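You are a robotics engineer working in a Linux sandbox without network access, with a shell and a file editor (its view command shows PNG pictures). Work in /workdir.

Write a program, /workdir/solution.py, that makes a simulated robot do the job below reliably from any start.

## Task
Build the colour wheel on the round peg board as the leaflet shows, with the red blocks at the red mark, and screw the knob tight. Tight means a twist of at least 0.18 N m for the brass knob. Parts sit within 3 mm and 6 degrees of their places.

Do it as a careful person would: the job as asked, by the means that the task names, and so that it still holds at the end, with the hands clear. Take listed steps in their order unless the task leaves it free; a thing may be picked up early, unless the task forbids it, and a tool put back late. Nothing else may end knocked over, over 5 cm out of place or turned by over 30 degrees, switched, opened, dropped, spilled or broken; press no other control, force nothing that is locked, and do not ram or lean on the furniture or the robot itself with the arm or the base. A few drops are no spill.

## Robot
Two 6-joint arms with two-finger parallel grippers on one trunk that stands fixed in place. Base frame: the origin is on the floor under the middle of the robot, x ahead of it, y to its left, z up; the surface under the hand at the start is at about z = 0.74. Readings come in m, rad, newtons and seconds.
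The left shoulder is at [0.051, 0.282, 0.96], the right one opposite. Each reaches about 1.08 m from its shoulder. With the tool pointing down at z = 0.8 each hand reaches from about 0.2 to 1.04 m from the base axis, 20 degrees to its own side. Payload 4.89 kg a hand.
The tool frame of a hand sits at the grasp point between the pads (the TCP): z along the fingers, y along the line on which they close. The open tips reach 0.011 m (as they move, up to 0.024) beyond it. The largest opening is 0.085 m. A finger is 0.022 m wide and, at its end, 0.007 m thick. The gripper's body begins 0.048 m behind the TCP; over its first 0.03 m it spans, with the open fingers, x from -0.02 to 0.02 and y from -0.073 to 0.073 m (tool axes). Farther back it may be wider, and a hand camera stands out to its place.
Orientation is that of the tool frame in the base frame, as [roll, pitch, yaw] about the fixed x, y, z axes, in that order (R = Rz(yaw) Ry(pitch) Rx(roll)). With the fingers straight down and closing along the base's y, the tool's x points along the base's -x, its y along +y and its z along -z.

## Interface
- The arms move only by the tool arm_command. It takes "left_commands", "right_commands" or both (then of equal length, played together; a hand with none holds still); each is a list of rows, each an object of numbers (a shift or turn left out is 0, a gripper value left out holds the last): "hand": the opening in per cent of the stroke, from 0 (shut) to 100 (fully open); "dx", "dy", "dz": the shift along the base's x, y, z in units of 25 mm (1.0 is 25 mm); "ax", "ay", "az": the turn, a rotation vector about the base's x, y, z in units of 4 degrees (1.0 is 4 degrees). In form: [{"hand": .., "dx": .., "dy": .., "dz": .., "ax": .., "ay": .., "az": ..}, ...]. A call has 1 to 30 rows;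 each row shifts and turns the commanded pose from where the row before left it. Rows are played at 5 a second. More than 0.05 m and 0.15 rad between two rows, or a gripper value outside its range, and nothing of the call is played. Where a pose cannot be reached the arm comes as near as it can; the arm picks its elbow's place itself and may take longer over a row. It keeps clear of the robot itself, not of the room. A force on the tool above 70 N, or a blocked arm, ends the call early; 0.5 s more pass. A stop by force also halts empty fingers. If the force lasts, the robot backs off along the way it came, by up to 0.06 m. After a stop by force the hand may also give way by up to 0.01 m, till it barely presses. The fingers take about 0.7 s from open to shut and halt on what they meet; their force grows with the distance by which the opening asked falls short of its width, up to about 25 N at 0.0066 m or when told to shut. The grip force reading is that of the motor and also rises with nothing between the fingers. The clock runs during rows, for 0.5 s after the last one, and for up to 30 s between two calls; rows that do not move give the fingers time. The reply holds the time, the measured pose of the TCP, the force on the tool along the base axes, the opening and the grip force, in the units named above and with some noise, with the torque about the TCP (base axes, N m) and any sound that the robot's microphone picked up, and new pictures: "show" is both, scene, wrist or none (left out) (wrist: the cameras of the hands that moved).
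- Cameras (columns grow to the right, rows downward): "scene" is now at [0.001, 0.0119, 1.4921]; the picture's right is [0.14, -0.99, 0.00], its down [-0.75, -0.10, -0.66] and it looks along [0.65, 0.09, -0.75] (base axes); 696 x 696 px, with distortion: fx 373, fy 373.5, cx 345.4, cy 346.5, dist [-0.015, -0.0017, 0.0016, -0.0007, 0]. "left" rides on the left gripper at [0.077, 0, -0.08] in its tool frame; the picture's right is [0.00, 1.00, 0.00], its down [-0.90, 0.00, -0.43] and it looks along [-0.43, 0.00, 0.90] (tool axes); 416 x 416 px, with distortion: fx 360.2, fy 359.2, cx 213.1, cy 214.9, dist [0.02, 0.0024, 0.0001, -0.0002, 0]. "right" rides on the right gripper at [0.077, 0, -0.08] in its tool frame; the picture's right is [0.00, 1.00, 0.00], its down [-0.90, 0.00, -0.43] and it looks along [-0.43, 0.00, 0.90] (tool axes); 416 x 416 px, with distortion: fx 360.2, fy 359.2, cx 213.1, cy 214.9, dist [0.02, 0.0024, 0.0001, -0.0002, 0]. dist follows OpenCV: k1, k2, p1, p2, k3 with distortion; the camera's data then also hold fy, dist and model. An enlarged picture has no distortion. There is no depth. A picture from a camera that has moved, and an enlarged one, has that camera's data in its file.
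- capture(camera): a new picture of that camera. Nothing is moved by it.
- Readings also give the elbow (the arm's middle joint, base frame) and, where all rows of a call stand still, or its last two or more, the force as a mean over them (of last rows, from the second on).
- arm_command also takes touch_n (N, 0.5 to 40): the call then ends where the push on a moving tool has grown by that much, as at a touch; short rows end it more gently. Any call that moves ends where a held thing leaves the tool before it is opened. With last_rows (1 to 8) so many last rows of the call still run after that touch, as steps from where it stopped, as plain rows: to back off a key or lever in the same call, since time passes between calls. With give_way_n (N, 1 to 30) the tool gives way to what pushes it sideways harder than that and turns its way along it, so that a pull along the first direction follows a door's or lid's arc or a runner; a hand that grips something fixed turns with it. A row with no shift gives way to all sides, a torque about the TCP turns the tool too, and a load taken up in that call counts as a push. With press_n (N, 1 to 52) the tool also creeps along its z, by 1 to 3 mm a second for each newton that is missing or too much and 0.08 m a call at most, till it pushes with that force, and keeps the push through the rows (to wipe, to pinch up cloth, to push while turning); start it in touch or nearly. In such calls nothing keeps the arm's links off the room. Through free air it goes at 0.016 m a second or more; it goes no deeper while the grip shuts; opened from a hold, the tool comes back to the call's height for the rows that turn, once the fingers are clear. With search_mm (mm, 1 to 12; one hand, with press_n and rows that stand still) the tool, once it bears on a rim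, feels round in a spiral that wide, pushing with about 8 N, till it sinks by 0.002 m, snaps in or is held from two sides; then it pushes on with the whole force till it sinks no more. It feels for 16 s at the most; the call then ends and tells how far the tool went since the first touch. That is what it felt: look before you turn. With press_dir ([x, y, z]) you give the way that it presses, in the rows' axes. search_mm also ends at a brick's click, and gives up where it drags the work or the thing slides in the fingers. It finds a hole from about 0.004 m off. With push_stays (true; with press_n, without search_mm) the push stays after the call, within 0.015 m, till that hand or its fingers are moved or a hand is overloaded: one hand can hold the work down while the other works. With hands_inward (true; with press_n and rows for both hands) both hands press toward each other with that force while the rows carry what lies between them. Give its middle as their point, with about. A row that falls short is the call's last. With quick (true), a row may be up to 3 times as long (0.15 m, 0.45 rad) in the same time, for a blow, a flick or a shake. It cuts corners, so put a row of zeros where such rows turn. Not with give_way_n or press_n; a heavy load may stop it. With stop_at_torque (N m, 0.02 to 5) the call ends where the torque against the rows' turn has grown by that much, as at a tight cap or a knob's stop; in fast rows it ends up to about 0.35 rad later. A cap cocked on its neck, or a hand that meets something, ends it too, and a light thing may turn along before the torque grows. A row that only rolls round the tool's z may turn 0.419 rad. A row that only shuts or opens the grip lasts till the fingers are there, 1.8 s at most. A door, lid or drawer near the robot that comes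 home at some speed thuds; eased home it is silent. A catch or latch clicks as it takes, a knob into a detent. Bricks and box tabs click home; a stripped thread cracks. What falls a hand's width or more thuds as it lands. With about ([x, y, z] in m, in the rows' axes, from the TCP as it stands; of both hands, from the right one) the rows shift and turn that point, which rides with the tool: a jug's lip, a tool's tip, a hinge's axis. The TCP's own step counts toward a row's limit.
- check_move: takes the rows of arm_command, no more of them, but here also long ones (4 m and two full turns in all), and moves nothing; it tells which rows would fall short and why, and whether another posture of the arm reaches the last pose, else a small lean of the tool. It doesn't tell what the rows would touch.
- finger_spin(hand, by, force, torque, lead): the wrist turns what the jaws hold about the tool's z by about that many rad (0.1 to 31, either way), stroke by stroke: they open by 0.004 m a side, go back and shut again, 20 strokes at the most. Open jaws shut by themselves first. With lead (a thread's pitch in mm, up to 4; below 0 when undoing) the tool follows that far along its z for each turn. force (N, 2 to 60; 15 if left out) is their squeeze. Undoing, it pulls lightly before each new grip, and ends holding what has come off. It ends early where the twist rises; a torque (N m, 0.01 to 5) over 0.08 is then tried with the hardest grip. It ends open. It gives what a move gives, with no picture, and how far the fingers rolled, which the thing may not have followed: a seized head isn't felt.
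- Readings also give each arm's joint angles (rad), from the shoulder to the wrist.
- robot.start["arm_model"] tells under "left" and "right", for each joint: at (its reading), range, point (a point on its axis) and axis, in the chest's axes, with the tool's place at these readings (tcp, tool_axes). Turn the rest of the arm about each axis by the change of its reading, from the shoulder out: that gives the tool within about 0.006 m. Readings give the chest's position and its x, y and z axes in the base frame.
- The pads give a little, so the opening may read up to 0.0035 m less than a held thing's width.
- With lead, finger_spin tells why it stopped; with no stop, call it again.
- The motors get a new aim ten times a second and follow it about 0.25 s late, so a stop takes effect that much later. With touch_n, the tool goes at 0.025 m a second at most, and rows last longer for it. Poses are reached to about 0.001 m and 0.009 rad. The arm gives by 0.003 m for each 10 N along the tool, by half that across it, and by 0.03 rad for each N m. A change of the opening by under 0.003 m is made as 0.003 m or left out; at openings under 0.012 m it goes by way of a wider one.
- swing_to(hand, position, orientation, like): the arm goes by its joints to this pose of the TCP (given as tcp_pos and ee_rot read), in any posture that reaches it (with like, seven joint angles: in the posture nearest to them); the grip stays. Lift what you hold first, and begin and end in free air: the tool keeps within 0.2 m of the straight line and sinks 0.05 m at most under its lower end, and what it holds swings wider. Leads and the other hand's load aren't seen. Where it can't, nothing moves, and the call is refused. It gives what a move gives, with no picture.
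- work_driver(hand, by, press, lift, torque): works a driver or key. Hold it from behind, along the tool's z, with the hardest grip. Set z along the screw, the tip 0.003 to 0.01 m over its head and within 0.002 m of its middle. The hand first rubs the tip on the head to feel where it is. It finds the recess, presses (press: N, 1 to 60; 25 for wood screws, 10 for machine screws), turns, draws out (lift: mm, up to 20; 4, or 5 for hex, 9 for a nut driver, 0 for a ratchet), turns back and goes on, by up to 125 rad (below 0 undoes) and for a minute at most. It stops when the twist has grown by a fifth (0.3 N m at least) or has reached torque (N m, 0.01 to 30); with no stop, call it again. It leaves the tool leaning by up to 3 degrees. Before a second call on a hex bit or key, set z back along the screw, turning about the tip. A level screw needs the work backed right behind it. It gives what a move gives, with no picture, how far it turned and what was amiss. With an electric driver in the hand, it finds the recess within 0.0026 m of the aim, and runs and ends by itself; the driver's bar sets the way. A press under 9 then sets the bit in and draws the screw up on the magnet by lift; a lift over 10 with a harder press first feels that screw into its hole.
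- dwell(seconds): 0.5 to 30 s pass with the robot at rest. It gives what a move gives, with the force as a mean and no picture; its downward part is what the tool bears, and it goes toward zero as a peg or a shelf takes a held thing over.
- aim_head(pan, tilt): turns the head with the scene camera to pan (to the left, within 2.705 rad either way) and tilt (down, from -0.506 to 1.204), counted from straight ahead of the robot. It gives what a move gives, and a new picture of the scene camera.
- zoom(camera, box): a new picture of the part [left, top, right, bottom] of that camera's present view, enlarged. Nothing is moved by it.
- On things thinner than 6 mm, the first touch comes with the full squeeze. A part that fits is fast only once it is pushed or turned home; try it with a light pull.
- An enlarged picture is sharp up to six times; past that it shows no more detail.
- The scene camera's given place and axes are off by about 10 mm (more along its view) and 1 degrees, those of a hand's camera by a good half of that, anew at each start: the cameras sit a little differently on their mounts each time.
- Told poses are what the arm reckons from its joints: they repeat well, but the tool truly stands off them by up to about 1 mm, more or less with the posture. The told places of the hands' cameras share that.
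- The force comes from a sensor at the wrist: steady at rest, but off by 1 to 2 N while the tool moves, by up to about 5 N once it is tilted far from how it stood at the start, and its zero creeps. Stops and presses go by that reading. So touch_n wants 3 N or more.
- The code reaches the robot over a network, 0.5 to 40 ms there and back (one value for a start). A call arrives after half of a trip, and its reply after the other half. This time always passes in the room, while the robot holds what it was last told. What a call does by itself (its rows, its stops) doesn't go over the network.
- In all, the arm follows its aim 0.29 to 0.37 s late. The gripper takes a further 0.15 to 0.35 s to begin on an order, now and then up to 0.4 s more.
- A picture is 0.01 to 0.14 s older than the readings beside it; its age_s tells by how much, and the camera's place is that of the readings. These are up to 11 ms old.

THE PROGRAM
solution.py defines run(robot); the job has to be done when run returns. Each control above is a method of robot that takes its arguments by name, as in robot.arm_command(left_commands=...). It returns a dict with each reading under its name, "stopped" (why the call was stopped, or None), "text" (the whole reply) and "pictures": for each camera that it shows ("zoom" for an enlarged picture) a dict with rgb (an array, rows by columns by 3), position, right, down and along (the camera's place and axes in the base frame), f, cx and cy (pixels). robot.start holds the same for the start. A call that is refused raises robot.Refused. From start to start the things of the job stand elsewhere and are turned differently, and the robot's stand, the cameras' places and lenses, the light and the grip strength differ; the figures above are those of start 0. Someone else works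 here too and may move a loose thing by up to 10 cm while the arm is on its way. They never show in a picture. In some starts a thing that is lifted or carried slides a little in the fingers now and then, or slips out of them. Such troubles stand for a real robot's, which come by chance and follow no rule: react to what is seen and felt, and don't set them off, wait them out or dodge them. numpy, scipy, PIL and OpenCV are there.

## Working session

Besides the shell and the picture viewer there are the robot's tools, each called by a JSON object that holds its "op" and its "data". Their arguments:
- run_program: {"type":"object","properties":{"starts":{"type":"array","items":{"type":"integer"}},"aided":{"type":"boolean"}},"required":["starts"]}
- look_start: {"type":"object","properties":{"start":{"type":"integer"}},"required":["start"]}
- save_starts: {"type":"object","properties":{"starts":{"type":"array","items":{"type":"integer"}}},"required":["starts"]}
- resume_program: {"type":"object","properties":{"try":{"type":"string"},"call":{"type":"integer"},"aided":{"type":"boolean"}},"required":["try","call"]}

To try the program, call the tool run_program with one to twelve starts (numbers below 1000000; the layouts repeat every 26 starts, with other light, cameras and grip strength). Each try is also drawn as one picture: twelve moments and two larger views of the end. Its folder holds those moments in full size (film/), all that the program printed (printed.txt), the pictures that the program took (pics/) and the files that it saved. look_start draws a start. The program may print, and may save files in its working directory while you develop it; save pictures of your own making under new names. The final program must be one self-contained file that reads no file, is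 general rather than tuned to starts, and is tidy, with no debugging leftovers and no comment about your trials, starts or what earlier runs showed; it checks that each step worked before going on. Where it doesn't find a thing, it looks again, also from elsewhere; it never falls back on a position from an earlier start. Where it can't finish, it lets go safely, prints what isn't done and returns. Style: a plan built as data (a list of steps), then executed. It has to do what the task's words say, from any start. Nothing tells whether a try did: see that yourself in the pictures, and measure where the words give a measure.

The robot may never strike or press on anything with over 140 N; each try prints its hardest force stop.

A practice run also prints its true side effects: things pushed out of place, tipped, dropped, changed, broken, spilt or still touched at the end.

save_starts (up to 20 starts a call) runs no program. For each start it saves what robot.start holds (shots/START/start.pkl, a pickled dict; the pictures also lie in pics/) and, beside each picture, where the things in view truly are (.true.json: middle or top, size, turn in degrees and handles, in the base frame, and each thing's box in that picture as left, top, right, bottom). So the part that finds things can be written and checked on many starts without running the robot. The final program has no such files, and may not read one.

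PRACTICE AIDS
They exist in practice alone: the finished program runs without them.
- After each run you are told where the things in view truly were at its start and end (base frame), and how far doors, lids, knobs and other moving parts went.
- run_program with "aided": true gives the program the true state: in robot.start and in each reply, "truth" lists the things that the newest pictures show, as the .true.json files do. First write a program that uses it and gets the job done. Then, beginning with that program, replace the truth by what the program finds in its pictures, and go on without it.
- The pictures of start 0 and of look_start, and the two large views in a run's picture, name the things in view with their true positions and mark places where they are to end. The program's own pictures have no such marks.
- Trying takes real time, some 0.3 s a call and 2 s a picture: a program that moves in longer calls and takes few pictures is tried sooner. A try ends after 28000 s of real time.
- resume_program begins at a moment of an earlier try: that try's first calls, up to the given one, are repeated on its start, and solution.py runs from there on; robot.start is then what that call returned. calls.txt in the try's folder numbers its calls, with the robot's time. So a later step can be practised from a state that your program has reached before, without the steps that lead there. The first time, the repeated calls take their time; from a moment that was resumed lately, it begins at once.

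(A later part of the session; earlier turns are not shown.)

```bash
cd /workdir/dev; cat p8_build.py
```

```text
# ---------------------------------------------------------------- the steps

TRIES = 12
LOOK_UP = 25 * MM
# Distance and slant of the pictures in each round of a search over the table.
SEARCH_VIEWS = ((0.33, 0.2), (0.26, 0.5), (0.2, 0.1))
# Roll, distance and slant of the pictures from which a hand camera's true place is found.
CALIBRATION_VIEWS = ((0, 0.32, 0.2), (-1.1, 0.24, 0.3), (-2.2, 0.28, 0.1), (-0.4, 0.24, 0.8),
                     (0, 0.21, 0.1), (1.1, 0.24, 0.4), (2.2, 0.28, 0.1))
THREAD_PITCH = 1.25
TIGHT = 0.18
NOWHERE = np.zeros((0, 3))


class Unfinished(Exception):
    """The job cannot go on."""


class Builder:
    def __init__(self, robot):
        self.robot = robot
        self.world = World()
        readings = dict(robot.start)
        self.hands = [Hand(side, robot, readings) for side in ("left", "right")]
        self.origin = None

    # ------------------------------------------------------------ getting about

    def travel(self, hand, goal, gap=None):
        for other in self.hands:
            if other is not hand and apart(other.aim, other.home) > 0.02:
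                other.glide(*route(self.world, other, other.home, other.gap))
        hand.glide(*route(self.world, hand, goal, gap or 0), gap=gap)

    def stand_clear(self):
        for hand in self.hands:
            if apart(hand.aim, hand.home) > 0.02:
                hand.glide(*([hand.home] if self.world.board is None else route(self.world, hand, hand.home, hand.gap)))

    def look_at(self, hand, point, distance, roll=None, slant=0.0, bearing=None):
        """A picture of the point from the hand's camera, or None if it cannot get there."""
        tool = viewpoint(self.world, hand, point, distance, roll, slant, bearing)
        if tool is None:
            return None
        self.travel(hand, tool, None if hand.part else STROKE)
        return hand.look()

    def look_around(self, point):
        """Slanted pictures of the point from three sides."""
        hand = self.nearer_hand(point)
        ahead = np.arctan2(*(point - hand.shoulder)[1::-1])
        views = [self.look_at(hand, point, 0.22, slant=0.6, bearing=ahead + side) for side in (-2.0, 0, 2.0)]
        return [view for view in views if view]

    def nearer_hand(self, point):
        return min(self.hands, key=lambda hand: norm(point - hand.shoulder) - 0.08 * (apart(hand.aim, hand.home) > 0.02))

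    def head_view(self, point, span=None):
        """A picture from the head of the table about the point, enlarged to the span if one is given."""
        x, y, z = point - self.robot.start["pictures"]["scene"]["position"]
        reply = self.robot.aim_head(pan=float(np.arctan2(y, x)), tilt=float(np.arctan2(-z, np.hypot(x, y))))
        view = View(reply["pictures"]["scene"], np.eye(4))
        if span:
            half = min(view.focal[0] * span / 2 / norm((x, y, z)), 0.48 * len(view.rgb))
            box = [round(float(v)) for v in (*(view.centre - half), *(view.centre + half))]
            view = View(self.robot.zoom(camera="scene", box=box)["pictures"]["zoom"], np.eye(4))
        view.white = white_of(view, level_grid(point - (0.15, 0.4, 0), point + (0.15, 0.4, 0), point[2], 0.01).reshape(-1, 3))
        return view

    # ------------------------------------------------------------ finding things

    def locate_board(self):
        """Finds the board roughly with the head."""
        world = self.world
        self.stand_clear()
        for x, y in ((0.85, 0), (0.85, 0.35), (0.85, -0.35), (0.65, 0)):
            view = self.head_view(np.array([x, y, world.level]), span=1.3)
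            board = find_board(view, world.level + BOARD_HEIGHT, world.seated())
            if board is not None:
                world.board = board
                return
        raise Mishap("the board is not to be seen")

    def chart_table(self):
        """Charts what stands about, after lining the head's camera up with all that is known."""
        world = self.world
        self.stand_clear()
        view = self.head_view(world.board[:3, 3] - BOARD_HEIGHT * UP, span=1.3)
        if world.loose():
            edges = np.concatenate([moved_edges(world.board, RIM_AND_MARK)]
                                   + [moved_edges(part.frame, part.kind.solid.edges[::2]) for part in world.loose()])
            fit_edges([(view, edges, ())], lambda values: [(view.told @ nudge(values), np.eye(4))],
                      [0.01] * 3 + [DEG] * 3, (22, 16, 10, 6, 3, 2))
        world.chart(view)

    def calibrate(self, side):
        """Finds the true place of a hand's camera, and of the board, from pictures of the board."""
        world = self.world
        hand = next(hand for hand in self.hands if hand.side == side)
        hand.mount = np.eye(4)
        views = [self.look_at(hand, world.board[:3, 3], distance, roll, slant) for roll, distance, slant in CALIBRATION_VIEWS]
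        views = [view for view in views if view]
        around = apply(world.board, np.vstack([ring(r, -BOARD_HEIGHT, 90) for r in (0.145, 0.16, 0.175)]))
        white = hand.white = np.mean([white_of(view, around) for view in views])
        for view in views:
            view.white = white
        guesses = [find_board(view, world.board[2, 3]) for view in views]
        guesses = np.array([guess for guess in guesses if guess is not None])
        if len(guesses) < 3:
            self.locate_board()
            raise Mishap(f"the {side} camera does not see the board")
        middle = np.median(guesses, axis=0)
        board, mount = flat(*middle[:3, 3], yaw_of(middle)), np.eye(4)
        depth = 4 * MM if self.origin is None else MM
        for edges, reaches in ((RIM_AND_MARK, (24, 16, 10, 6, 3, 2)), (world.board_edges(), (3, 2, 1.5, 1.5))):
            fit = fit_edges([(view, edges, [(POST, board)]) for view in views],
                            lambda v: [(view.told @ mount @ nudge(v), board @ flat(*v[6:])) for view in views],
                            [6 * MM] * 3 + [0.7 * DEG] * 3 + [0.01, 0.01, depth, 3 * DEG], reaches)
            board, mount = board @ flat(*fit.values[6:]), mount @ nudge(fit.values)
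        if fit.support < 0.55:
            raise Mishap(f"the {side} camera's pictures do not agree")
        hand.mount, world.board = mount, board
        if self.origin is None:
            self.origin, world.level = board, board[2, 3] - BOARD_HEIGHT

    def sweep(self, near, distance, slant):
        """Pictures of the table, one after another and outward from a point."""
        world = self.world
        y = world.board[1, 3]
        grid = level_grid((0.67, y - 0.57), (1.06, y + 0.58), world.level, 0.19).reshape(-1, 3)
        points = [point for point in (near, *grid) if norm((world.top - point)[:, :2], axis=1).min() < 0.07]
        for point in sorted(points, key=lambda point: norm((point - near) * (0.6, 1, 0))):
            view = self.look_at(self.nearer_hand(point), point, distance, slant=slant)
            if view:
                world.observe(view)
                yield view

    def survey(self):
        """Looks over the table until all parts have been seen."""
        world = self.world
        for distance, slant in SEARCH_VIEWS:
            for view in self.sweep(np.array([0.6, 1.0, world.level]), distance, slant):
                for part in world.lost():
                    world.discover(view, part)
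                if not world.lost():
                    return self.chart_table()
            self.chart_table()

    def seek(self, part):
        """Looks for a part that has been moved or has fallen, and finds how it lies."""
        world = self.world
        near = (*(world.board[:2, 3] if part.last_seen is None else part.last_seen[:2]), world.level)
        for distance, slant in SEARCH_VIEWS:
            ruled_out = []
            for view in self.sweep(np.array(near), distance, slant):
                spot = world.glimpse(view, part, ruled_out)
                if spot is None:
                    continue
                ruled_out.append(spot)
                views = self.look_around(spot)
                world.identify([view, *views], part, spot)
                for close in views:
                    world.observe(close, but=part)
                if part not in world.lost():
                    return
        raise Unfinished(f"the {part.name} is not to be found")

    def take_stock(self):
        """Makes sure that the hands are empty and that the place of every part is known."""
        self.empty_hands()
        while self.world.lost():
            self.seek(self.world.lost()[0])
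        if self.world.uncharted:
            self.chart_table()

    def refind_board(self, hand):
        """Finds the board from high above after it has left its place."""
        world = self.world
        for slant in (0.2, 0.6):
            view = self.look_at(hand, world.board[:3, 3], 0.38, slant=slant)
            if view and hand.part:
                view.screens.append((hand.part.kind.solid, hand.tool @ hand.hold))
            guess = view and find_board(view, world.board[2, 3], world.seated())
            if guess is not None:
                world.board = guess
                if world.track_board(view, reaches=(12, 8, 4, 2, 1.5)):
                    return
        raise Mishap("the board is not where it was")

    # ------------------------------------------------------------ taking and leaving

    def take(self, part, move):
        hand, grip, world = move.hand, move.grip, self.world
        planned = part.frame
        self.travel(hand, hand.within_reach(backed(planned @ grip.tool, LOOK_BACK)), grip.width + OPEN_TO_TAKE)
        view = hand.look()
        fit = confirm([view], part, planned, world.bodies(part), (12, 7, 4, 2, 1.5))
        world.observe(view, but=part)
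        if not fit or part.strays(fit.frame, planned) > 6 * MM:
            part.lose(planned)
            raise Mishap(f"the {part.name} is not where it was")
        part.frame = fit.frame
        tool = part.frame @ grip.tool
        hand.glide(backed(tool, APPROACH))
        stopped = hand.feel(tool, pitch=5 * MM)
        if not stopped:
            hand.set_gap(0)
        if stopped or abs(hand.gap - grip.width) > 4 * MM:
            self.leave(hand, grip.width + OPEN_TO_TAKE)
            part.lose(fit.frame)
            part.failures += 1
            raise Mishap(f"the fingers did not get round the {part.name}")
        hand.part, hand.hold, part.frame = part, inv(hand.tool) @ fit.frame, None
        hand.hold[1, 3] = inv(grip.tool)[1, 3]
        on_post = apart(fit.frame, world.board) < 10 * MM
        hand.glide(hand.within_reach(raised(hand.aim, rise_of(part) if on_post else LIFT)))

    def withdraw(self, hand):
        hand.glide(backed(hand.aim, APPROACH), hand.within_reach(backed(hand.aim, LOOK_BACK)))

    def leave(self, hand, gap):
        hand.part = None
        hand.set_gap(gap)
        self.withdraw(hand)

    def carry(self, hand, target, rise):
        """Brings the held part over the target, and sees how it now sits in the fingers.

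        Returns the picture, or None if the part cannot be made out in it.
        """
        self.travel(hand, hand.within_reach(raised(target @ inv(hand.hold), rise + LOOK_UP)))
        view, tool, solid = hand.look(), hand.tool, hand.part.kind.solid
        frame = find_held(view, solid, tool @ hand.hold, tool @ pose((fingertip(hand.gap) - 5 * MM) * UP))
        if frame is None:
            return None
        hand.hold = inv(tool) @ frame
        view.screens.append((solid, frame))
        return view

    def set_down(self, hand, target):
        part, world, hold = hand.part, self.world, hand.hold
        view = self.carry(hand, target, LIFT)
        if part.strays(hand.hold, hold) > 3 * MM:
            raise Mishap(f"the {part.name} has slid in the fingers")
        tool = target @ inv(hand.hold)
        hand.glide(raised(tool, 10 * MM if view else LIFT))
        hand.feel(tool, pitch=2.5 * MM)
        part.frame = target
        if not view or tilt_of(target) > DEG or hand.tool[2, 3] > tool[2, 3] + 3 * MM:
            part.lose(target)
        self.leave(hand, hand.gap + OPEN_TO_LEAVE)
        world.observe(hand.look())

    def over_seat(self, hand):
        """The pose in its seat to which the held part can go."""
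        part, margin = hand.part, 2.5 * MM
        seats = spun(raised(self.world.board @ part.seat, margin), part.kind)
        move = Planner(self.world, self.hands, part).from_hand(hand, seats, rise_of(part) - 2 * margin)
        if move is None:
            raise Mishap(f"the {part.name} cannot go to its seat as it is held")
        return raised(move.target, -margin)

    def insert(self, hand, target):
        """Lowers the held part toward its seat, and tells whether it went in."""
        part, rise = hand.part, rise_of(hand.part)
        view = self.carry(hand, target, rise)
        if not view:
            raise Mishap(f"the {part.name} sits askew in the fingers")
        if not self.world.track_board(view, but=part):
            self.refind_board(hand)
            return False
        target = self.over_seat(hand)
        tool = target @ inv(hand.hold)
        aside = np.zeros(3) if part.kind.is_round else 2 * MM * target[:3, 0]
        neck = raised(tool, rise - 3 * MM if part.kind.is_round else part.kind.floor + 1.5 * MM)
        hand.glide(shifted(raised(tool, rise), aside))
        hand.feel(shifted(neck, aside), neck, tool, force=10, pitch=3.5 * MM)
        home = tool[2, 3] + 3 * MM
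        if hand.tool[2, 3] > home:
            hand.search()
        if hand.tool[2, 3] > home:
            hand.glide(raised(hand.aim, rise + tool[2, 3] - hand.aim[2, 3]))
            return False
        return True

    def put_in(self, hand, target):
        part = hand.part
        for _ in range(3):
            if self.insert(hand, target):
                break
            target = self.over_seat(hand)
        else:
            part.failures += 1
            raise Mishap(f"the {part.name} does not go in")
        part.seated = True
        self.leave(hand, part.kind.width + OPEN_TO_LEAVE)
        self.check_seat(hand, part)

    def check_seat(self, hand, part):
        """Makes sure that the part is in its seat: from where the hand is, and else from all around."""
        world, view = self.world, hand.look()
        world.track_board(view, but=part)
        seat = world.board @ part.seat
        if not world.in_seat([view], part) and not world.in_seat(self.look_around(part.middle(seat)), part):
            part.lose(seat)
            raise Mishap(f"the {part.name} is not in its seat")

    def screw_tight(self, name):
        """Spins the knob down its thread, and then turns it until it takes the twist that is asked for."""
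        world, knob = self.world, self.world.named(name)
        self.fit(name)
        move = Planner(world, self.hands, knob).to_seat(world.board @ knob.seat)
        if move is None:
            raise Unfinished(f"no hand can get at the {name}")
        hand, tool = move.hand, world.board @ knob.seat @ move.grip.tool
        self.travel(hand, backed(tool, APPROACH), KNOB.width + OPEN_TO_TAKE)
        if hand.feel(tool):
            self.withdraw(hand)
            self.check_seat(hand, knob)
            raise Mishap(f"the fingers did not get round the {name}")
        for _ in range(6):
            reply = hand.call("finger_spin", hand=hand.side, by=31, force=12, torque=0.07, lead=THREAD_PITCH)
            hand.aim = hand.tool
            if reply["stopped"] and self.tighten(hand) >= 1.1 * TIGHT:
                break
        else:
            raise Unfinished(f"the {name} does not get tight")
        knob.seat = raised(knob.seat, -THREAD_START)
        self.withdraw(hand)
        self.check_seat(hand, knob)

    def tighten(self, hand):
        """Turns the knob slowly with the hardest grip, and tells the greatest twist that it took."""
        hand.glide(hand.aim @ flat(0, 0, 0, -1.5 - hand.roll(hand.aim)))
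        rest = hand.twist
        hand.set_gap(0)
        most = 0.0
        for _ in range(30):
            hand.follow([hand.aim @ flat(0, 0, 0, 3 * DEG)])
            most = max(most, hand.twist - rest)
            if most > 1.4 * TIGHT:
                break
        hand.set_gap(KNOB.width + OPEN_TO_TAKE)
        return most

    def draw_board(self):
        """Draws the board by its post to where the arms reach all of its empty seats."""
        world = self.world
        for _ in range(6):
            self.take_stock()
            shift, in_the_way = board_shift(world, self.hands, self.origin)
            if shift is None:
                raise Unfinished("the board is out of reach")
            if not shift.any():
                return
            if in_the_way:
                self.put_aside(in_the_way[0], apply(shifted(world.board, shift), BOARD.skin))
            else:
                self.pull_post(shift)

    def pull_post(self, shift):
        world = self.world
        move = to_post(world, self.hands, shift)
        if move is None:
            raise Unfinished("no hand can get at the post")
        hand, grip = move.hand, move.grip
        self.travel(hand, hand.within_reach(backed(world.board @ grip.tool, LOOK_BACK)), grip.width + 2 * OPEN_TO_TAKE)
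        if not world.track_board(hand.look()):
            return self.refind_board(hand)
        tool = world.board @ grip.tool
        hand.glide(backed(tool, APPROACH))
        if not hand.feel(tool, pitch=5 * MM):
            hand.set_gap(0)
            hand.feel(shifted(tool, shift), force=25, pitch=4 * MM)
            world.board = shifted(world.board, (hand.tool - tool)[:3, 3] * (1, 1, 0))
        self.leave(hand, grip.width + 2 * OPEN_TO_TAKE)
        if not world.track_board(hand.look(), reaches=(10, 6, 3, 2, 1.5)):
            self.refind_board(hand)

    def put_aside(self, part, keep_out=NOWHERE):
        """Takes a part to a better spot; where no hand can get at it, a neighbour goes first."""
        world = self.world
        crowd = sorted(world.loose(), key=lambda other: apart(other.frame, part.frame))
        for other in crowd[:4]:
            planner = Planner(world, self.hands, other)
            move = planner.to_handy_spot(keep_out) or planner.to_open_spot(keep_out)
            if move and apart(other.frame, part.frame) < 0.12:
                self.take(other, move)
                return self.set_down(move.hand, move.target)
            keep_out = np.vstack([keep_out, part.frame[:3, 3] + ring(0.08, 0)])
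        raise Unfinished(f"no hand can get at the {part.name}")

    def empty_hands(self):
        """Sets down what the hands still hold, and marks as lost what has slipped out of them."""
        for hand in self.hands:
            part = hand.part
            if part and hand.gap < 5 * MM:
                part.lose(hand.tool @ hand.hold)
                hand.part = None
            elif part:
                move = Planner(self.world, self.hands, part).to_open_spot(NOWHERE, holder=hand)
                if move is None:
                    raise Unfinished(f"there is no room to set down the {part.name}")
                self.set_down(hand, move.target)

    def fit(self, name):
        """Brings a part to its seat, by way of the table where it has to be turned or handed over."""
        world, part = self.world, self.world.named(name)
        for _ in range(TRIES):
            self.draw_board()
            if part.seated:
                return
            strays = [other for other in world.loose() if apart(other.frame, world.board) < BOARD_RADIUS and other is not part]
            move = None if strays else Planner(world, self.hands, part).to_seat(part.frame)
            if move:
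                self.take(part, move)
                return self.put_in(move.hand, move.target)
            self.put_aside(strays[0] if strays else part)
        raise Unfinished(f"the {name} cannot be brought to its seat")

    def give_up(self):
        """Lets go of everything, as gently as it can, and takes the hands away."""
        with suppress(Mishap, Unfinished):
            self.empty_hands()
        for hand in self.hands:
            with suppress(Mishap):
                if hand.part:
                    hand.feel(pose((*hand.aim[:2, 3], self.world.level), hand.aim[:3, :3]), force=5)
                self.leave(hand, max(hand.gap + OPEN_TO_LEAVE, 20 * MM))
        with suppress(Mishap):
            self.stand_clear()


PLAN = [
    ("find the board", Builder.locate_board),
    ("chart the table", Builder.chart_table),
    ("calibrate the left camera", Builder.calibrate, "left"),
    ("calibrate the right camera", Builder.calibrate, "right"),
    ("find the parts", Builder.survey),
    *((f"fit the {part.name}", Builder.fit, part.name) for part in kit()),
    ("screw the knob tight", Builder.screw_tight, "brass knob"),
    ("stand clear", Builder.stand_clear),
]


def run(robot):
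    builder = Builder(robot)
    for index, (title, step, *arguments) in enumerate(PLAN):
        try:
            for _ in range(TRIES):
                try:
                    step(builder, *arguments)
                    break
                except Mishap as mishap:
                    print(f"{title}: {mishap}")
            else:
                raise Unfinished("it went wrong too often")
        except Unfinished as reason:
            builder.give_up()
            print(f"Stopped: {reason}. Not done: " + "; ".join(row[0] for row in PLAN[index:]))
            return
    print("The wheel is built and the knob is tight.")
```

```bash
cd /workdir/dev; cat devlog.py x_slip.py mk.sh rp.py sub.py b12.py c1.py
```

```text
# ======== development only ========
import pickle, time, traceback, copy
np.set_printoptions(precision=2, suppress=True, linewidth=200)
_L = dict(views=[], n=0, b=None, f=None)
def _log(*a):
    b = _L['b']
    _L['f'].write('[%d %.0fs] ' % (_L['n'], b.hands[0].readings['t']) + ' '.join(str(x) for x in a) + '\n'); _L['f'].flush()
def _snap(b):
    w = b.world
    return dict(level=w.level, board=w.board, parts=[(p.name, p.frame, p.seated) for p in w.parts], origin=b.origin,
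                hands=[(h.mount, h.white, h.part and h.part.name, None if h.hold is None else h.hold.copy(), h.aim) for h in b.hands])
def _wrap(owner, name, after):
    inner = owner[name] if isinstance(owner, dict) else getattr(owner, name)
    def outer(*a, **k):
        r = inner(*a, **k); after(r, *a, **k); return r
    if isinstance(owner, dict): owner[name] = outer
    else: setattr(owner, name, outer)
    return inner, outer
def _d(a, b):
    m = inv(a) @ b
    return '%s mm %s deg' % (m[:3, 3] * 1e3, rotvec(m) / DEG)
class _Robot:
    def __init__(s, r): s._r = r; s.start = r.start; s.Refused = r.Refused
    def __getattr__(s, name):
        def f(**k):
            r = getattr(s._r, name)(**k); _L['n'] += 1
            if r.get('stopped'): _log('STOP', name, r['stopped'][:110].replace('the force on the tool changed by as much as was asked; the commanded pose now lies o', 'touch'), [r[k[:-9] + '_tcp_pos'] for k in k if k.endswith('_commands')])
            x = [l for l in r['text'].split('\n') if not l.startswith(('left', 'right', 'chest', 'head', 't:', 'stopped in'))]
            if x and name not in ('capture', 'zoom', 'aim_head'): _log('TEXT', str(x)[:250])
            if name in ('aim_head', 'zoom'): _L['views'].append(dict(n=_L['n'], cam='scene', pic=list(r['pictures'].values())[0], snap=_snap(_L['b'])))
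            if name == 'capture': _L['views'].append(dict(n=_L['n'], cam=k['camera'], pic=r['pictures'][k['camera']], snap=_snap(_L['b']), state={a: v for a, v in _L['b'].hands[0].readings.items() if a.startswith(k['camera']) or a == 't'}))
            return r
        return f
def _ln(m, f):
    d = lambda t: '%+.0f/%+.0f' % (np.degrees(np.arcsin(t[2, 0])), np.degrees(np.arcsin(t[2, 1])))
    return '%s %s>%s w %.0f to %s cost %.0f' % (m.hand.side, d(f @ m.grip.tool), d(m.target @ m.grip.tool), m.grip.width * 1e3, m.target[:2, 3], m.cost)
_take = Builder.take
def _take2(s, part, move):
    _log('TAKE', part.name, part.frame[:3, 3] * 1e3, _face(part, part.frame), _ln(move, part.frame), _face(part, move.target)); pickle.dump((_snap(s), s.world.clutter, s.world.bare, s.world.top), open('state_%d.pkl' % _L['n'], 'wb')); _take(s, part, move)
Builder.take = _take2
_hold = Builder.carry
def _hold2(s, hand, *a):
    h = hand.hold.copy(); v = _hold(s, hand, *a); f = fit_pose([View(_L['views'][-1]['pic'], hand.mount, fingers(hand.tool, hand.gap))], hand.part.kind.solid.edges, hand.tool @ hand.hold, [1e-5] * 6, (1.5,))
    _log('  hold', bool(v), _d(h, hand.hold), 'gap', hand.gap, 'sup %.2f' % f.support); return v
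Builder.carry = _hold2
def _face(p, f):
    n = p.kind.faces[(p.kind.faces @ f[2, :3]).argmin()]
    return ('up' if n[2] < -.9 else 'over' if n[2] > .9 else 'side' if p.kind.is_round else 'long' if n[0] > .9 else 'short' if n[0] < -.9 else 'end') + '%+.0f' % np.degrees(np.arccos(min(1, -n @ f[2, :3])))
_wrap(World, 'glimpse', lambda r, s, v, p, o: r is not None and _log('  glimpse', p.name, r * 1e3))
_wrap(World, 'identify', lambda r, s, v, p, o: _log('FOUND' if p not in s.lost() else '  nothing', p.name, len(v), p.seated or p.frame is not None and (p.middle(p.frame) * 1e3, _face(p, p.frame))))
_wrap(Part, 'lose', lambda r, p, f: _log('  lost', p.name))
_wrap(Builder, 'tighten', lambda r, s, h: _log('  twist', r, h.tool[:3, 3] * 1e3))
_wrap(Builder, 'pull_post', lambda r, s, sh: _log('PULLED', sh * 1e3, s.world.board[:3, 3] * 1e3))
_wrap(globals(), 'fit_edges', lambda r, *a, **k: _L.update(fit=r))
_tb = World.track_board
def _tb2(s, view, *a, **k):
    b = s.board; r = _tb(s, view, *a, **k); _log('  board', r, _d(b, s.board), 'sup %.2f n %d' % (_L['fit'].support, _L['fit'].count)); return r
World.track_board = _tb2
_wrap(World, 'in_seat', lambda r, s, v, p: _log('  seat', p.name, r, len(v), 'sup %.2f n %d' % (_L['fit'].support, _L['fit'].count), _L['fit'].values * (1e3, 1e3, 1e3, 57, 57, 57)))
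_wrap(Builder, 'insert', lambda r, s, h, t: _log('  insert', r, '%.1f mm' % (((h.tool @ h.hold)[2, 3] - t[2, 3]) * 1e3), 'F', h.readings[h.side + '_force'], 'aim-tool', _d(h.aim, h.tool)))
_wrap(Builder, 'calibrate', lambda r, s, side: _log('CAL', side, _d(np.eye(4), s.hands[side == 'right'].mount), 'board', s.world.board[:3, 3] * 1e3, '%.2f' % (yaw_of(s.world.board) / DEG), 'sup %.2f' % _L['fit'].support))
def _fol(r, h, tools, *a, **k):
    if not r and norm(h.tool[:3, 3] - tools[-1][:3, 3]) > 1.5 * MM: _log('  astray', h.side, _d(tools[-1], h.tool), 'slack %.0f' % (1e3 * h.slack(tools[-1])))
_wrap(Hand, 'follow', _fol)
_run = run
_init = Builder.__init__
def _init2(s, robot):
    _init(s, robot); _L['b'] = s
    if RESUME:
        snap, s.world.clutter, s.world.bare, s.world.top = pickle.loads(RESUME)
        s.world.level, s.world.board, s.origin = snap['level'], snap['board'], snap['origin']
        for p, (_, f, z) in zip(s.world.parts, snap['parts']): p.frame, p.seated = f, z
        for h, (m, w, n, hold, aim) in zip(s.hands, snap['hands']): h.mount, h.white, h.aim = m, w, aim
Builder.__init__ = _init2
import builtins
def print(*a): builtins.print(*[str(x)[:230] if 'Traceback' not in str(x) else x for x in a]); _log('PRINT', *a)
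def run(robot):
    _L['f'] = open('log.txt', 'w'); t = time.process_time()
    PLAN[:] = [(r[0], getattr(Builder, r[1].__name__), *r[2:]) for r in PLAN]
    if RESUME:
        del PLAN[:5]; robot.start.setdefault('arm_model', START['arm_model']); robot.start['pictures'] = START['pictures']
    try:
        _run(_Robot(robot))
    except Exception:
        print(traceback.format_exc()[-900:])
    print('cpu %.0f s, robot %.0f s, %d calls' % (time.process_time() - t, _L['b'].hands[0].readings['t'], _L['n']))
    pickle.dump(_L['views'], open('views.pkl', 'wb'))
RESUME = None


_X = dict(left=None)
_glide = Hand.glide
def _glide2(s, *corners, gap=None):
    if _X['left'] is None:
        _X['rng'] = rng = np.random.default_rng(int(s.robot.start['left_tcp_pos'][0] * 1e4) + SEED)
        names = [p.name for p in kit()]
        _X['left'] = [names[i] for i in (*rng.choice(8, 2, replace=False), *rng.choice(8, 3, replace=False) + 8, *rng.choice(4, 2, replace=False) + 16)]
    rng = _X['rng']
    if s.part and s.part.name in _X['left'] and apart(s.aim, corners[-1]) > 0.08:
        _X['left'].remove(s.part.name)
        tools = [t for a, b in zip([s.aim, *corners], corners) for t in s.line(a, b, 0.035)]
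        k = int(rng.integers(len(tools) // 3, len(tools) + 1)); s.follow(tools[:max(k - 1, 1)], quick=True)
        t = s.aim
        if rng.random() < HARSH:
            t = s.within_reach(raised(t, 0.03) @ nudge((0, 0, 0, 0, np.clip(rng.choice([-1, 1]) * 0.8 + np.arcsin(t[2, 0]), -0.7, 0.9) - np.arcsin(t[2, 0]), 0)))
            s.follow(s.line(s.aim, t, 0.035), quick=True)
        s.follow([t] * 3, s.gap + 0.012); _log('INJECT', s.part.name, s.tool[:3, 3] * 1e3); s.follow([raised(t, 0.04)], quick=True); s.set_gap(0)
        raise Mishap('injected drop')
    _glide(s, *corners, gap=gap)
Hand.glide = _glide2
SEED, HARSH = 0, 0.5
#!/bin/sh
cd /workdir/dev
if [ "$1" = final ]; then cat p[0-9]_*.py > ../solution.py; else cat p[0-9]_*.py devlog.py $1 > ../solution.py; fi
python3 -m py_compile ../solution.py && wc -l ../solution.py; rm -rf ../__pycache__
from common import *
def load(run): return pickle.load(open(glob.glob(f'/workdir/runs/{run}*')[0]+'/views.pkl','rb'))
def rebuild(l):
    sn=l['snap']; w=World(); w.level,w.board=sn['level'],sn['board']
    for p,(_,f,z) in zip(w.parts,sn['parts']): p.frame,p.seated=f,z
    if l['cam']=='scene': return w,View(l['pic'],np.eye(4)),None
    h=l['cam']; s=l['state']; m,white,held,hold,aim=sn['hands'][h=='right']
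    tool=pose(s[h+'_tcp_pos'],Rotation.from_euler('xyz',s[h+'_ee_rot']).as_matrix()); gap=s[h+'_finger_gap']
    sc=fingers(tool,gap)
    v=View(l['pic'],m,sc,white); v.tool,v.gap,v.hold=tool,gap,hold
    return w,v,held and w.named(held)
def label(im,t): cv2.putText(im,t,(4,18),0,0.6,(255,255,0),2); return im
if __name__=='__main__':
    L=load(sys.argv[1]); a,b=int(sys.argv[2]),int(sys.argv[3]); ims=[]; sc=float(sys.argv[5]) if len(sys.argv)>5 else 1
    for i,l in enumerate(L):
        if a<=l['n']<=b and l['cam']!='scene':
            w,v,held=rebuild(l); it=[(s.edges,f) for s,f in w.bodies()]+[(RIM_AND_MARK,w.board)]+([(held.kind.solid.edges,v.tool@v.hold)] if held else [])
            ims.append(label(draw(v,it if len(sys.argv)<7 else [],1),'%d %s'%(l['n'],l['cam'][0])))
    show(ims,int(sys.argv[4]),s=sc)
def sub(path, *pairs):
    s=open(path).read()
    for a,b in pairs:
        if isinstance(a,tuple):
            i=s.index(a[0]); j=s.index(a[1],i) if a[1] else len(s); s=s[:i]+b+s[j:]
        else:
            assert s.count(a)==1,(path,a,s.count(a)); s=s.replace(a,b)
    open(path,'w').write(s)
from rp import *
class Rb:
    Refused=KeyError
    def __init__(s,i): s.start=pickle.load(open(f'/workdir/shots/{i}/start.pkl','rb'))
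def state(run,n=None):
    d=glob.glob(f'/workdir/runs/{run}*')[0]; fs=sorted(glob.glob(d+'/state_*.pkl'),key=lambda f:int(f.split('_')[-1][:-4]))
    sn,cl,bare,top=pickle.load(open(fs[-1] if n is None else d+f'/state_{n}.pkl','rb'))
    w=World(); w.level,w.board,w.clutter,w.bare,w.top=sn['level'],sn['board'],cl,bare,top
    for p,(_,f,z) in zip(w.parts,sn['parts']): p.frame,p.seated=f,z
    r=Rb(0); rd=dict(r.start); return w,[Hand(s,r,rd) for s in ('left','right')]
if __name__=='__main__':
    w,hands=state('013_start3'); p=w.named('pale red block'); p.frame=flat(1.012,-.153,w.level,187*DEG); pl=Planner(w,hands,p); h=hands[1]
    for g in grips_of(p.kind,askew=True):
        t=p.frame@g.tool; sp=min(h.spare(raised(t,LIFT)),h.spare(backed(t,APPROACH)))
        if h.slack(t)>-0.03: print('%.0f'%(g.width*1e3),t[:3,2],'slack %.0f spare %.0f roll %.1f'%(h.slack(t)*1e3,sp*1e3,h.roll(t)),'clear %.1f / %.1f'%tuple(1e3*h.clearance([t],g.width+OPEN_TO_TAKE,c,w.level) for c in (pl.cloud,w.clutter)))
from rp import *
import re
def drops(run):
    d=glob.glob(f'/workdir/runs/{run}*')[0]; L=load(run); out=[]
    for m in re.finditer(r'\[(\d+) \d+s\] DROP (.*?) \[(.*?)\]',open(d+'/log.txt').read()):
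        n=int(m[1]); ls=[l for l in L if l['n']>n and l['cam']!='scene'][:5]
        out.append((run,m[2],np.array(m[3].split(),float)*1e-3,ls))
    return out
if __name__=='__main__':
    D=[x for r in sys.argv[1:] for x in drops(r)]
    ims=[label(l['pic']['rgb'].copy(),'%s %d'%(n,l['n'])) for r,n,at,ls in D for l in ls]
    show(ims,10,s=0.48)
```

```bash
cd /workdir/runs; cat 015_start3/printed.txt | tail -15; echo; tail -90 015_start3/log.txt | cut -c1-220; cat ../dev/common.py
```

```text
fit the deep yellow block: injected drop
fit the deep teal block: injected drop
fit the deep blue block: stopped in row 2 (left hand): the held thing left the tool; the commanded pose is now the measured one
fit the pale red block: injected drop
fit the pale red block: stopped in row 5 (right hand): the held thing left the tool; the commanded pose is now the measured one
fit the pale yellow block: stopped in row 9 (right hand): the held thing left the tool; the commanded pose is now the measured one
fit the pale blue block: injected drop
Stopped: no hand can get at the pale blue block. Not done: fit the pale blue block; fit the pale purple block; fit the pale pink block; fit the black hub; fit the grey disc; fit the white disc; fit the brass knob; screw the knob t
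cpu 87 s, robot 874 s, 595 calls

[321 448s] TAKE pale red block [ 844.13 -252.01  769.31] end+30 left -32/-30>+5/+45 w 31 to [ 0.71 -0.33] cost 5 up+45
[323 457s]   astray left [ 0.88 -0.88  1.03] mm [-0.03 -0.02  0.02] deg slack 96
[329 467s]   astray left [ 1.24 -0.21 -1.06] mm [ 0.02  0.12 -0.33] deg slack 48
[330 467s]   hold True [-0.34 -2.21  0.59] mm [0.03 0.07 0.22] deg gap 0.0312 sup 0.94
[332 470s]   lost pale red block
[338 479s]   glimpse pale red block [ 732.05 -314.72  760.5 ]
[344 485s] FOUND pale red block 4 (array([ 732.33, -313.68,  757.14]), 'end+0')
[344 485s] TAKE pale red block [ 718.24 -320.15  757.14] end+0 right +28/-22>-46/+6 w 32 to [ 0.72 -0.33] cost 3 up+15
[352 498s]   hold True [0.01 0.75 0.38] mm [0.08 0.07 0.01] deg gap 0.0323 sup 0.98
[354 501s]   lost pale red block
[359 506s]   glimpse pale red block [ 717.6  -330.47  756.34]
[362 512s]   astray right [ 0.06 -0.94  1.28] mm [ 0.13 -0.24 -0.09] deg slack 358
[365 515s] FOUND pale red block 4 (array([ 717.3 , -330.51,  755.66]), 'up+0')
[365 515s] TAKE pale red block [ 717.3  -330.51  740.16] up+0 right +35/-0>+35/+0 w 32 to [0.83 0.13] cost 4 up+0
[368 520s]   astray right [ 0.24  0.46 -2.09] mm [ 0.05  0.12 -0.02] deg slack 75
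[373 531s]   hold True [-0.26  0.3   0.15] mm [ 0.01  0.01 -0.04] deg gap 0.032 sup 0.97
[373 531s]   board True [ 1.04 -0.03 -0.49] mm [0.   0.   0.24] deg sup 0.84 n 368
[375 535s]   insert True -0.5 mm F [-0.4, 0.4, 0.0] aim-tool [ 0.18 -0.36  0.12] mm [-0.    0.05  0.07] deg
[378 538s]   board True [-0.07 -0.24 -0.56] mm [ 0.    0.   -0.08] deg sup 0.86 n 661
[378 538s]   seat pale red block True 1 sup 1.00 n 103 [ 0.12  0.09 -0.33  0.35  0.37 -0.03]
[378 538s] TAKE pale orange block [966.32 -85.02 740.16] up+0 right -25/+0>-25/+0 w 46 to [0.75 0.  ] cost 8 up+0
[386 551s]   hold True [ 1.82  0.28 -1.3 ] mm [-0.11  0.25  0.03] deg gap 0.0464 sup 0.96
[391 556s] TAKE pale orange block [749.03   0.14 740.16] up+0 left +35/+0>+35/+0 w 32 to [0.85 0.1 ] cost 3 up+0
[401 578s]   hold True [ 0.04  0.29 -0.31] mm [ 0.   -0.   -0.03] deg gap 0.032 sup 0.88
[401 578s]   board True [-1.69  0.04  1.55] mm [ 0.    0.   -0.37] deg sup 0.87 n 375
[403 579s] STOP arm_command stopped in row 12 (left hand): the force on the tool changed by as much as was asked; the commanded pose now l [[0.8424, 0.1034, 0.8148]]
[404 583s] STOP arm_command stopped in row 2 (left hand): it sank and bears again, or is held from two sides; the commanded pose is now th [[0.8419, 0.1035, 0.8081]]
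[404 583s] TEXT ['the left tool went since the first touch: [-0.0004, -0.0002, -0.0068]']
[404 586s]   insert True 1.1 mm F [0.7, 0.5, -1.3] aim-tool [ 0. -0.  0.] mm [-0.  0. -0.] deg
[407 589s]   board True [ 0.33  0.41 -0.67] mm [0.   0.   0.25] deg sup 0.80 n 523
[407 589s]   seat pale orange block True 1 sup 0.96 n 70 [ 0.04  0.05 -0.59 -0.68 -0.08 -0.96]
[407 589s] TAKE pale yellow block [661.37 -57.08 740.16] up+0 right +35/+0>+35/+0 w 32 to [0.88 0.08] cost 4 up+0
[415 602s] STOP arm_command stopped in row 9 (right hand): the held thing left the tool; the commanded pose is now the measured one [[0.7092, -0.034, 0.846]]
[415 604s] PRINT fit the pale yellow block: stopped in row 9 (right hand): the held thing left the tool; the commanded pose is now the measured one
[415 604s]   lost pale yellow block
[417 606s]   glimpse pale yellow block [770.93  -0.8  761.44]
[423 613s] FOUND pale yellow block 4 (array([773.89,   0.95, 755.12]), 'long+2')
[423 613s] TAKE pale yellow block [780.19 -13.21 754.96] long+2 left +43/-1>-0/-60 w 31 to [0.71 0.26] cost 5 up+30
[432 632s]   hold True [-1.36  0.12  0.1 ] mm [ 0.22 -0.19 -1.22] deg gap 0.0307 sup 0.79
[434 636s]   lost pale yellow block
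[439 641s]   glimpse pale yellow block [680.77 282.51 766.99]
[445 647s] FOUND pale yellow block 4 (array([677.09, 276.99, 756.16]), 'long+0')
[445 647s] TAKE pale yellow block [692.25 273.77 756.16] long+0 left -45/-0>-0/-60 w 31 to [0.69 0.26] cost 5 up+30
[453 663s]   hold True [-0.19  0.22 -0.15] mm [-0.01 -0.04  0.18] deg gap 0.0312 sup 0.96
[455 666s]   lost pale yellow block
[460 670s]   glimpse pale yellow block [712.56 293.08 781.99]
[466 676s] FOUND pale yellow block 4 (array([709.52, 282.29, 756.16]), 'long+0')
[466 676s] TAKE pale yellow block [700.05 270.02 756.16] long+0 left -45/-0>-0/+60 w 31 to [0.7  0.26] cost 5 up+30
[474 690s]   hold True [-0.29 -1.17  0.11] mm [ 0.02 -0.04  0.09] deg gap 0.0312 sup 1.00
[476 693s]   lost pale yellow block
[481 698s]   glimpse pale yellow block [692.63 303.36 761.06]
[487 705s] FOUND pale yellow block 4 (array([695.21, 303.04, 756.16]), 'long+0')
[487 705s] TAKE pale yellow block [696.38 287.58 756.16] long+0 left +45/-0>-0/+60 w 31 to [0.68 0.29] cost 5 up+30
[495 719s]   hold True [ 0.26 -0.47  0.12] mm [0.03 0.02 0.2 ] deg gap 0.0307 sup 0.88
[497 722s]   lost pale yellow block
[502 727s]   glimpse pale yellow block [682.76 292.46 764.07]
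[508 734s] FOUND pale yellow block 4 (array([684.36, 290.86, 755.66]), 'up+0')
[508 734s] TAKE pale yellow block [684.36 290.86 740.16] up+0 left -35/+0>-35/+0 w 32 to [0.88 0.08] cost 3 up+0
[516 751s]   hold True [-0.01  2.2  -2.85] mm [-0.77  0.08  0.01] deg gap 0.032 sup 0.95
[516 751s]   board True [-0.03 -0.72  0.75] mm [ 0.    0.   -0.28] deg sup 0.83 n 251
[518 756s]   insert True 0.7 mm F [4.2, 0.0, -2.6] aim-tool [-0.2  -0.16  0.31] mm [-0.09 -0.21 -0.06] deg
[521 758s]   board True [-0.39  0.38 -0.29] mm [0.   0.   0.24] deg sup 0.87 n 430
[521 758s]   seat pale yellow block True 1 sup 1.00 n 81 [-0.05 -0.02 -0.2   0.61  0.16  0.11]
[521 758s] TAKE pale green block [ 825.62 -172.24  740.16] up+0 right +35/+0>+35/+0 w 32 to [0.91 0.1 ] cost 4 up+0
[530 774s]   hold True [ 0.08  0.32 -0.17] mm [ 0.   -0.   -0.01] deg gap 0.032 sup 0.77
[530 774s]   board True [ 2.15 -0.72 -1.02] mm [0.   0.   0.05] deg sup 0.78 n 260
[532 778s]   insert True -0.8 mm F [0.8, 0.3, -1.9] aim-tool [ 0.07  0.1  -0.21] mm [-0.26  0.12 -0.12] deg
[535 781s]   board True [-0.24  0.02  0.12] mm [ 0.    0.   -0.03] deg sup 0.85 n 540
[535 781s]   seat pale green block True 1 sup 0.96 n 79 [ 0.08  0.01 -0.15 -0.67  0.6  -0.21]
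[535 781s] TAKE pale teal block [792.05 -74.08 740.16] up+0 left +35/+0>+35/+0 w 32 to [0.92 0.13] cost 3 up+0
[536 785s]   astray right [ 0.9  1.  -0.7] mm [-0.21  0.   -0.09] deg slack 349
[544 799s]   hold True [-0.04  0.03 -0.56] mm [ 0.01 -0.01 -0.  ] deg gap 0.032 sup 1.00
[544 799s]   board True [-1.58  0.33  1.02] mm [ 0.    0.   -0.22] deg sup 0.95 n 277
[546 803s]   insert True 1.4 mm F [0.5, -0.1, -2.1] aim-tool [ 0.14 -0.14 -0.39] mm [ 0.04 -0.01  0.14] deg
[549 806s]   board True [ 0.43 -0.16  0.11] mm [0.   0.   0.03] deg sup 0.90 n 442
[549 806s]   seat pale teal block True 1 sup 1.00 n 103 [-0.06 -0.05 -1.    0.68  0.16 -0.31]
[549 806s] TAKE pale blue block [722.64  80.09 740.16] up+0 left +35/+0>+35/+0 w 32 to [0.91 0.16] cost 3 up+0
[558 820s] TEXT ['heard: thud, thud, thud']
[558 822s] INJECT pale blue block [755.5  95.5 950. ]
[560 825s] PRINT fit the pale blue block: injected drop
[560 825s]   lost pale blue block
[564 829s]   glimpse pale blue block [922.84 169.41 808.09]
[570 836s]   nothing pale blue block 4 False
[580 850s]   glimpse pale blue block [931.07 204.01 803.99]
[586 857s]   nothing pale blue block 4 False
[590 862s]   glimpse pale blue block [1160.85  -96.86  808.3 ]
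[590 862s] FOUND pale blue block 1 (array([1160.54,  -96.11,  810.26]), 'end+25')
[595 874s]   astray left [ 1.2 -0.9  1.1] mm [-0.03 -0.23  0.09] deg slack 349
[595 874s] PRINT Stopped: no hand can get at the pale blue block. Not done: fit the pale blue block; fit the pale purple block; fit the pale pink block; fit the black hub; fit the grey disc; fit the white disc; fit the b
[595 874s] PRINT cpu 87 s, robot 874 s, 595 calls
import pickle, sys, time, glob, os
for f in sorted(glob.glob('/workdir/dev/p[0-9]_*.py')): exec(compile(open(f).read(),f,'exec'))
np.set_printoptions(precision=2, suppress=True, linewidth=170)
def draw(view,items,scale=2):
    im=cv2.resize(view.rgb.astype(np.uint8),None,fx=scale,fy=scale,interpolation=cv2.INTER_CUBIC)
    for edges,frame,*b in items:
        for p in visible_edges(view,edges,frame,*b)[1]:
            cv2.circle(im,tuple(np.round((p+0.5)*scale-0.5).astype(int).tolist()),0,(0,255,0),-1)
    return im
def show(ims,cols,name='m',s=1):
    ims=list(ims)+[np.zeros_like(ims[0])]*(-len(ims)%cols)
    im=np.vstack([np.hstack(ims[i:i+cols]) for i in range(0,len(ims),cols)])
    cv2.imwrite(f'/workdir/pics/{name}.png',cv2.resize(im[...,::-1],None,fx=s,fy=s,interpolation=cv2.INTER_AREA))
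```

```bash
cd /workdir/runs; grep -n -E "TAKE|INJECT|FOUND|nothing|PRINT|lost" 015_start8/log.txt | cut -c1-220 | tail -70
```

```text
3:[66 90s] TAKE deep red block [640.01 325.68 740.06] up+0 left +15/+0>+15/+0 w 36 to [0.75 0.18] cost 1 up+0
9:[79 110s] TAKE deep orange block [767.82 357.36 740.06] up+0 left +15/+0>+15/+0 w 36 to [0.77 0.12] cost 1 up+0
10:[86 119s]   lost deep orange block
11:[86 119s] PRINT fit the deep orange block: the fingers did not get round the deep orange block
13:[94 127s] FOUND deep orange block 4 (array([711.5 , 355.75, 749.06]), 'up+0')
14:[94 127s] TAKE deep orange block [711.5  355.75 740.06] up+0 left +0/-0>+0/+0 w 36 to [0.77 0.12] cost 2 up+0
20:[107 145s] TAKE deep yellow block [953.41 530.39 740.06] up+0 left +0/+0>+0/+0 w 36 to [0.83 0.09] cost 3 up+0
27:[121 169s] TAKE deep green block [843.9  422.33 740.06] up+0 left +15/+0>+15/+0 w 36 to [0.89 0.12] cost 1 up+0
34:[140 194s] TAKE deep teal block [862.92 533.71 740.06] up+0 left +15/+0>+15/+0 w 36 to [0.91 0.18] cost 2 up+0
35:[148 208s] INJECT deep teal block [890.2 349.2 819.7]
36:[150 211s] PRINT fit the deep teal block: injected drop
37:[150 211s]   lost deep teal block
39:[158 220s] FOUND deep teal block 4 (array([901.23, 340.67, 749.06]), 'up+0')
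40:[158 220s] TAKE deep teal block [901.23 340.67 740.06] up+0 left -0/+0>+0/+0 w 36 to [0.91 0.18] cost 2 up+0
46:[171 240s] TAKE deep blue block [664.22 428.7  740.06] up+0 left +15/+0>+15/+0 w 36 to [0.89 0.23] cost 1 up+0
47:[179 253s] INJECT deep blue block [845.2 272.8 837.6]
48:[181 256s] PRINT fit the deep blue block: injected drop
49:[181 256s]   lost deep blue block
51:[189 264s] FOUND deep blue block 4 (array([898.89, 342.86, 749.06]), 'over+0')
52:[189 264s] TAKE deep blue block [898.89 342.86 758.06] over+0 left +45/+0>-41/+22 w 36 to [0.67 0.34] cost 13 end+0
54:[199 280s]   lost deep blue block
58:[210 293s] FOUND deep blue block 4 (array([661.33, 344.69, 770.72]), 'end+0')
59:[210 293s] TAKE deep blue block [669.64 341.24 770.72] end+0 left -41/-22>+45/+0 w 36 to [0.89 0.23] cost 5 up+0
65:[223 317s] TAKE deep purple block [762.19 453.98 740.06] up+0 left +15/+0>+15/+0 w 36 to [0.83 0.26] cost 1 up+0
71:[236 338s] TAKE deep pink block [950.01 382.56 740.06] up+0 left +15/+0>+15/+0 w 36 to [0.77 0.23] cost 1 up+0
77:[249 356s] TAKE pale red block [1034.87  -85.1   740.06] up+0 right +45/+0>+45/+0 w 46 to [ 0.9  -0.12] cost 10 up+0
79:[263 376s] TAKE pale red block [ 900.55 -119.52  740.06] up+0 left -35/+0>-35/+0 w 32 to [0.79 0.18] cost 3 up+0
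86:[277 404s] TAKE pale orange block [974.82  -6.02 740.06] up+0 left -35/+0>-35/+0 w 32 to [0.8  0.14] cost 3 up+0
92:[290 422s] TAKE pale yellow block [682.92 -98.95 740.06] up+0 left -35/+0>-35/+0 w 32 to [0.83 0.13] cost 3 up+0
93:[298 434s] INJECT pale yellow block [742.2   0.2 852.1]
94:[300 437s] PRINT fit the pale yellow block: injected drop
95:[300 437s]   lost pale yellow block
97:[308 446s] FOUND pale yellow block 4 (array([688.4 , -13.85, 763.56]), 'long+18')
98:[308 446s] TAKE pale yellow block [702.15  -7.83 759.72] long+18 right -39/+14>+11/+45 w 31 to [ 0.68 -0.11] cost 6 up+45
100:[319 467s]   lost pale yellow block
102:[330 478s] FOUND pale yellow block 4 (array([ 694.13, -144.6 ,  756.06]), 'long+0')
103:[330 478s] TAKE pale yellow block [ 689.52 -129.81  756.06] long+0 left +45/-0>-0/+60 w 31 to [ 0.67 -0.11] cost 5 up+30
106:[341 500s]   lost pale yellow block
108:[353 515s] FOUND pale yellow block 4 (array([ 666.98, -142.94,  756.06]), 'long+0')
109:[353 515s] TAKE pale yellow block [ 667.62 -127.45  756.06] long+0 left -45/-0>-0/-60 w 31 to [ 0.67 -0.11] cost 6 up+30
111:[364 535s]   lost pale yellow block
113:[376 550s] FOUND pale yellow block 4 (array([ 665.64, -147.36,  756.06]), 'long+0')
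114:[376 550s] TAKE pale yellow block [ 666.75 -131.9   756.06] long+0 left -45/-0>-0/-60 w 31 to [ 0.67 -0.11] cost 6 up+30
116:[387 572s]   lost pale yellow block
118:[399 587s] FOUND pale yellow block 4 (array([ 670.44, -149.95,  756.06]), 'long+0')
119:[399 587s] TAKE pale yellow block [ 672.16 -134.55  756.06] long+0 left -45/-0>-0/-60 w 31 to [ 0.67 -0.11] cost 6 up+30
121:[410 607s]   lost pale yellow block
123:[422 622s] FOUND pale yellow block 4 (array([ 666.53, -141.86,  756.06]), 'long+0')
124:[422 622s] TAKE pale yellow block [ 667.44 -126.39  756.06] long+0 left -45/+0>-0/-60 w 31 to [ 0.67 -0.11] cost 6 up+30
126:[433 642s]   lost pale yellow block
128:[445 657s] FOUND pale yellow block 4 (array([ 661.24, -146.32,  756.06]), 'long+0')
129:[445 657s] TAKE pale yellow block [ 667.69 -132.23  756.06] long+0 left -45/-0>-0/-60 w 31 to [ 0.67 -0.11] cost 6 up+30
131:[456 678s]   lost pale yellow block
133:[468 693s] FOUND pale yellow block 4 (array([ 664.7 , -145.37,  756.06]), 'long+0')
134:[468 693s] TAKE pale yellow block [ 667.34 -130.1   756.06] long+0 left -45/-0>-0/-60 w 31 to [ 0.67 -0.11] cost 6 up+30
136:[479 713s]   lost pale yellow block
138:[491 728s] FOUND pale yellow block 4 (array([ 662.6 , -142.08,  756.06]), 'long+0')
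139:[491 728s] TAKE pale yellow block [ 666.4  -127.05  756.06] long+0 left -45/-0>-0/-60 w 31 to [ 0.67 -0.11] cost 6 up+30
141:[502 750s]   lost pale yellow block
143:[514 765s] FOUND pale yellow block 4 (array([ 667.26, -151.88,  756.06]), 'long+0')
144:[514 765s] TAKE pale yellow block [ 667.62 -136.38  756.06] long+0 left -45/+0>-0/-60 w 31 to [ 0.67 -0.11] cost 5 up+30
146:[525 785s]   lost pale yellow block
148:[537 800s] FOUND pale yellow block 4 (array([ 667.9 , -147.59,  756.06]), 'long+0')
149:[537 800s] TAKE pale yellow block [ 672.75 -132.87  756.06] long+0 left -45/-0>-0/-60 w 31 to [ 0.67 -0.11] cost 6 up+30
152:[548 820s]   lost pale yellow block
154:[560 836s] FOUND pale yellow block 4 (array([ 667.33, -141.18,  756.06]), 'long+0')
155:[560 836s] TAKE pale yellow block [ 667.02 -125.68  756.06] long+0 left -45/+0>-0/-60 w 31 to [ 0.67 -0.11] cost 5 up+30
157:[571 855s]   lost pale yellow block
158:[579 865s] PRINT Stopped: the pale yellow block cannot be brought to its seat. Not done: fit the pale yellow block; fit the pale green block; fit the pale teal block; fit the pale blue block; fit the pale purple bloc
159:[579 865s] PRINT cpu 83 s, robot 865 s, 579 calls
```

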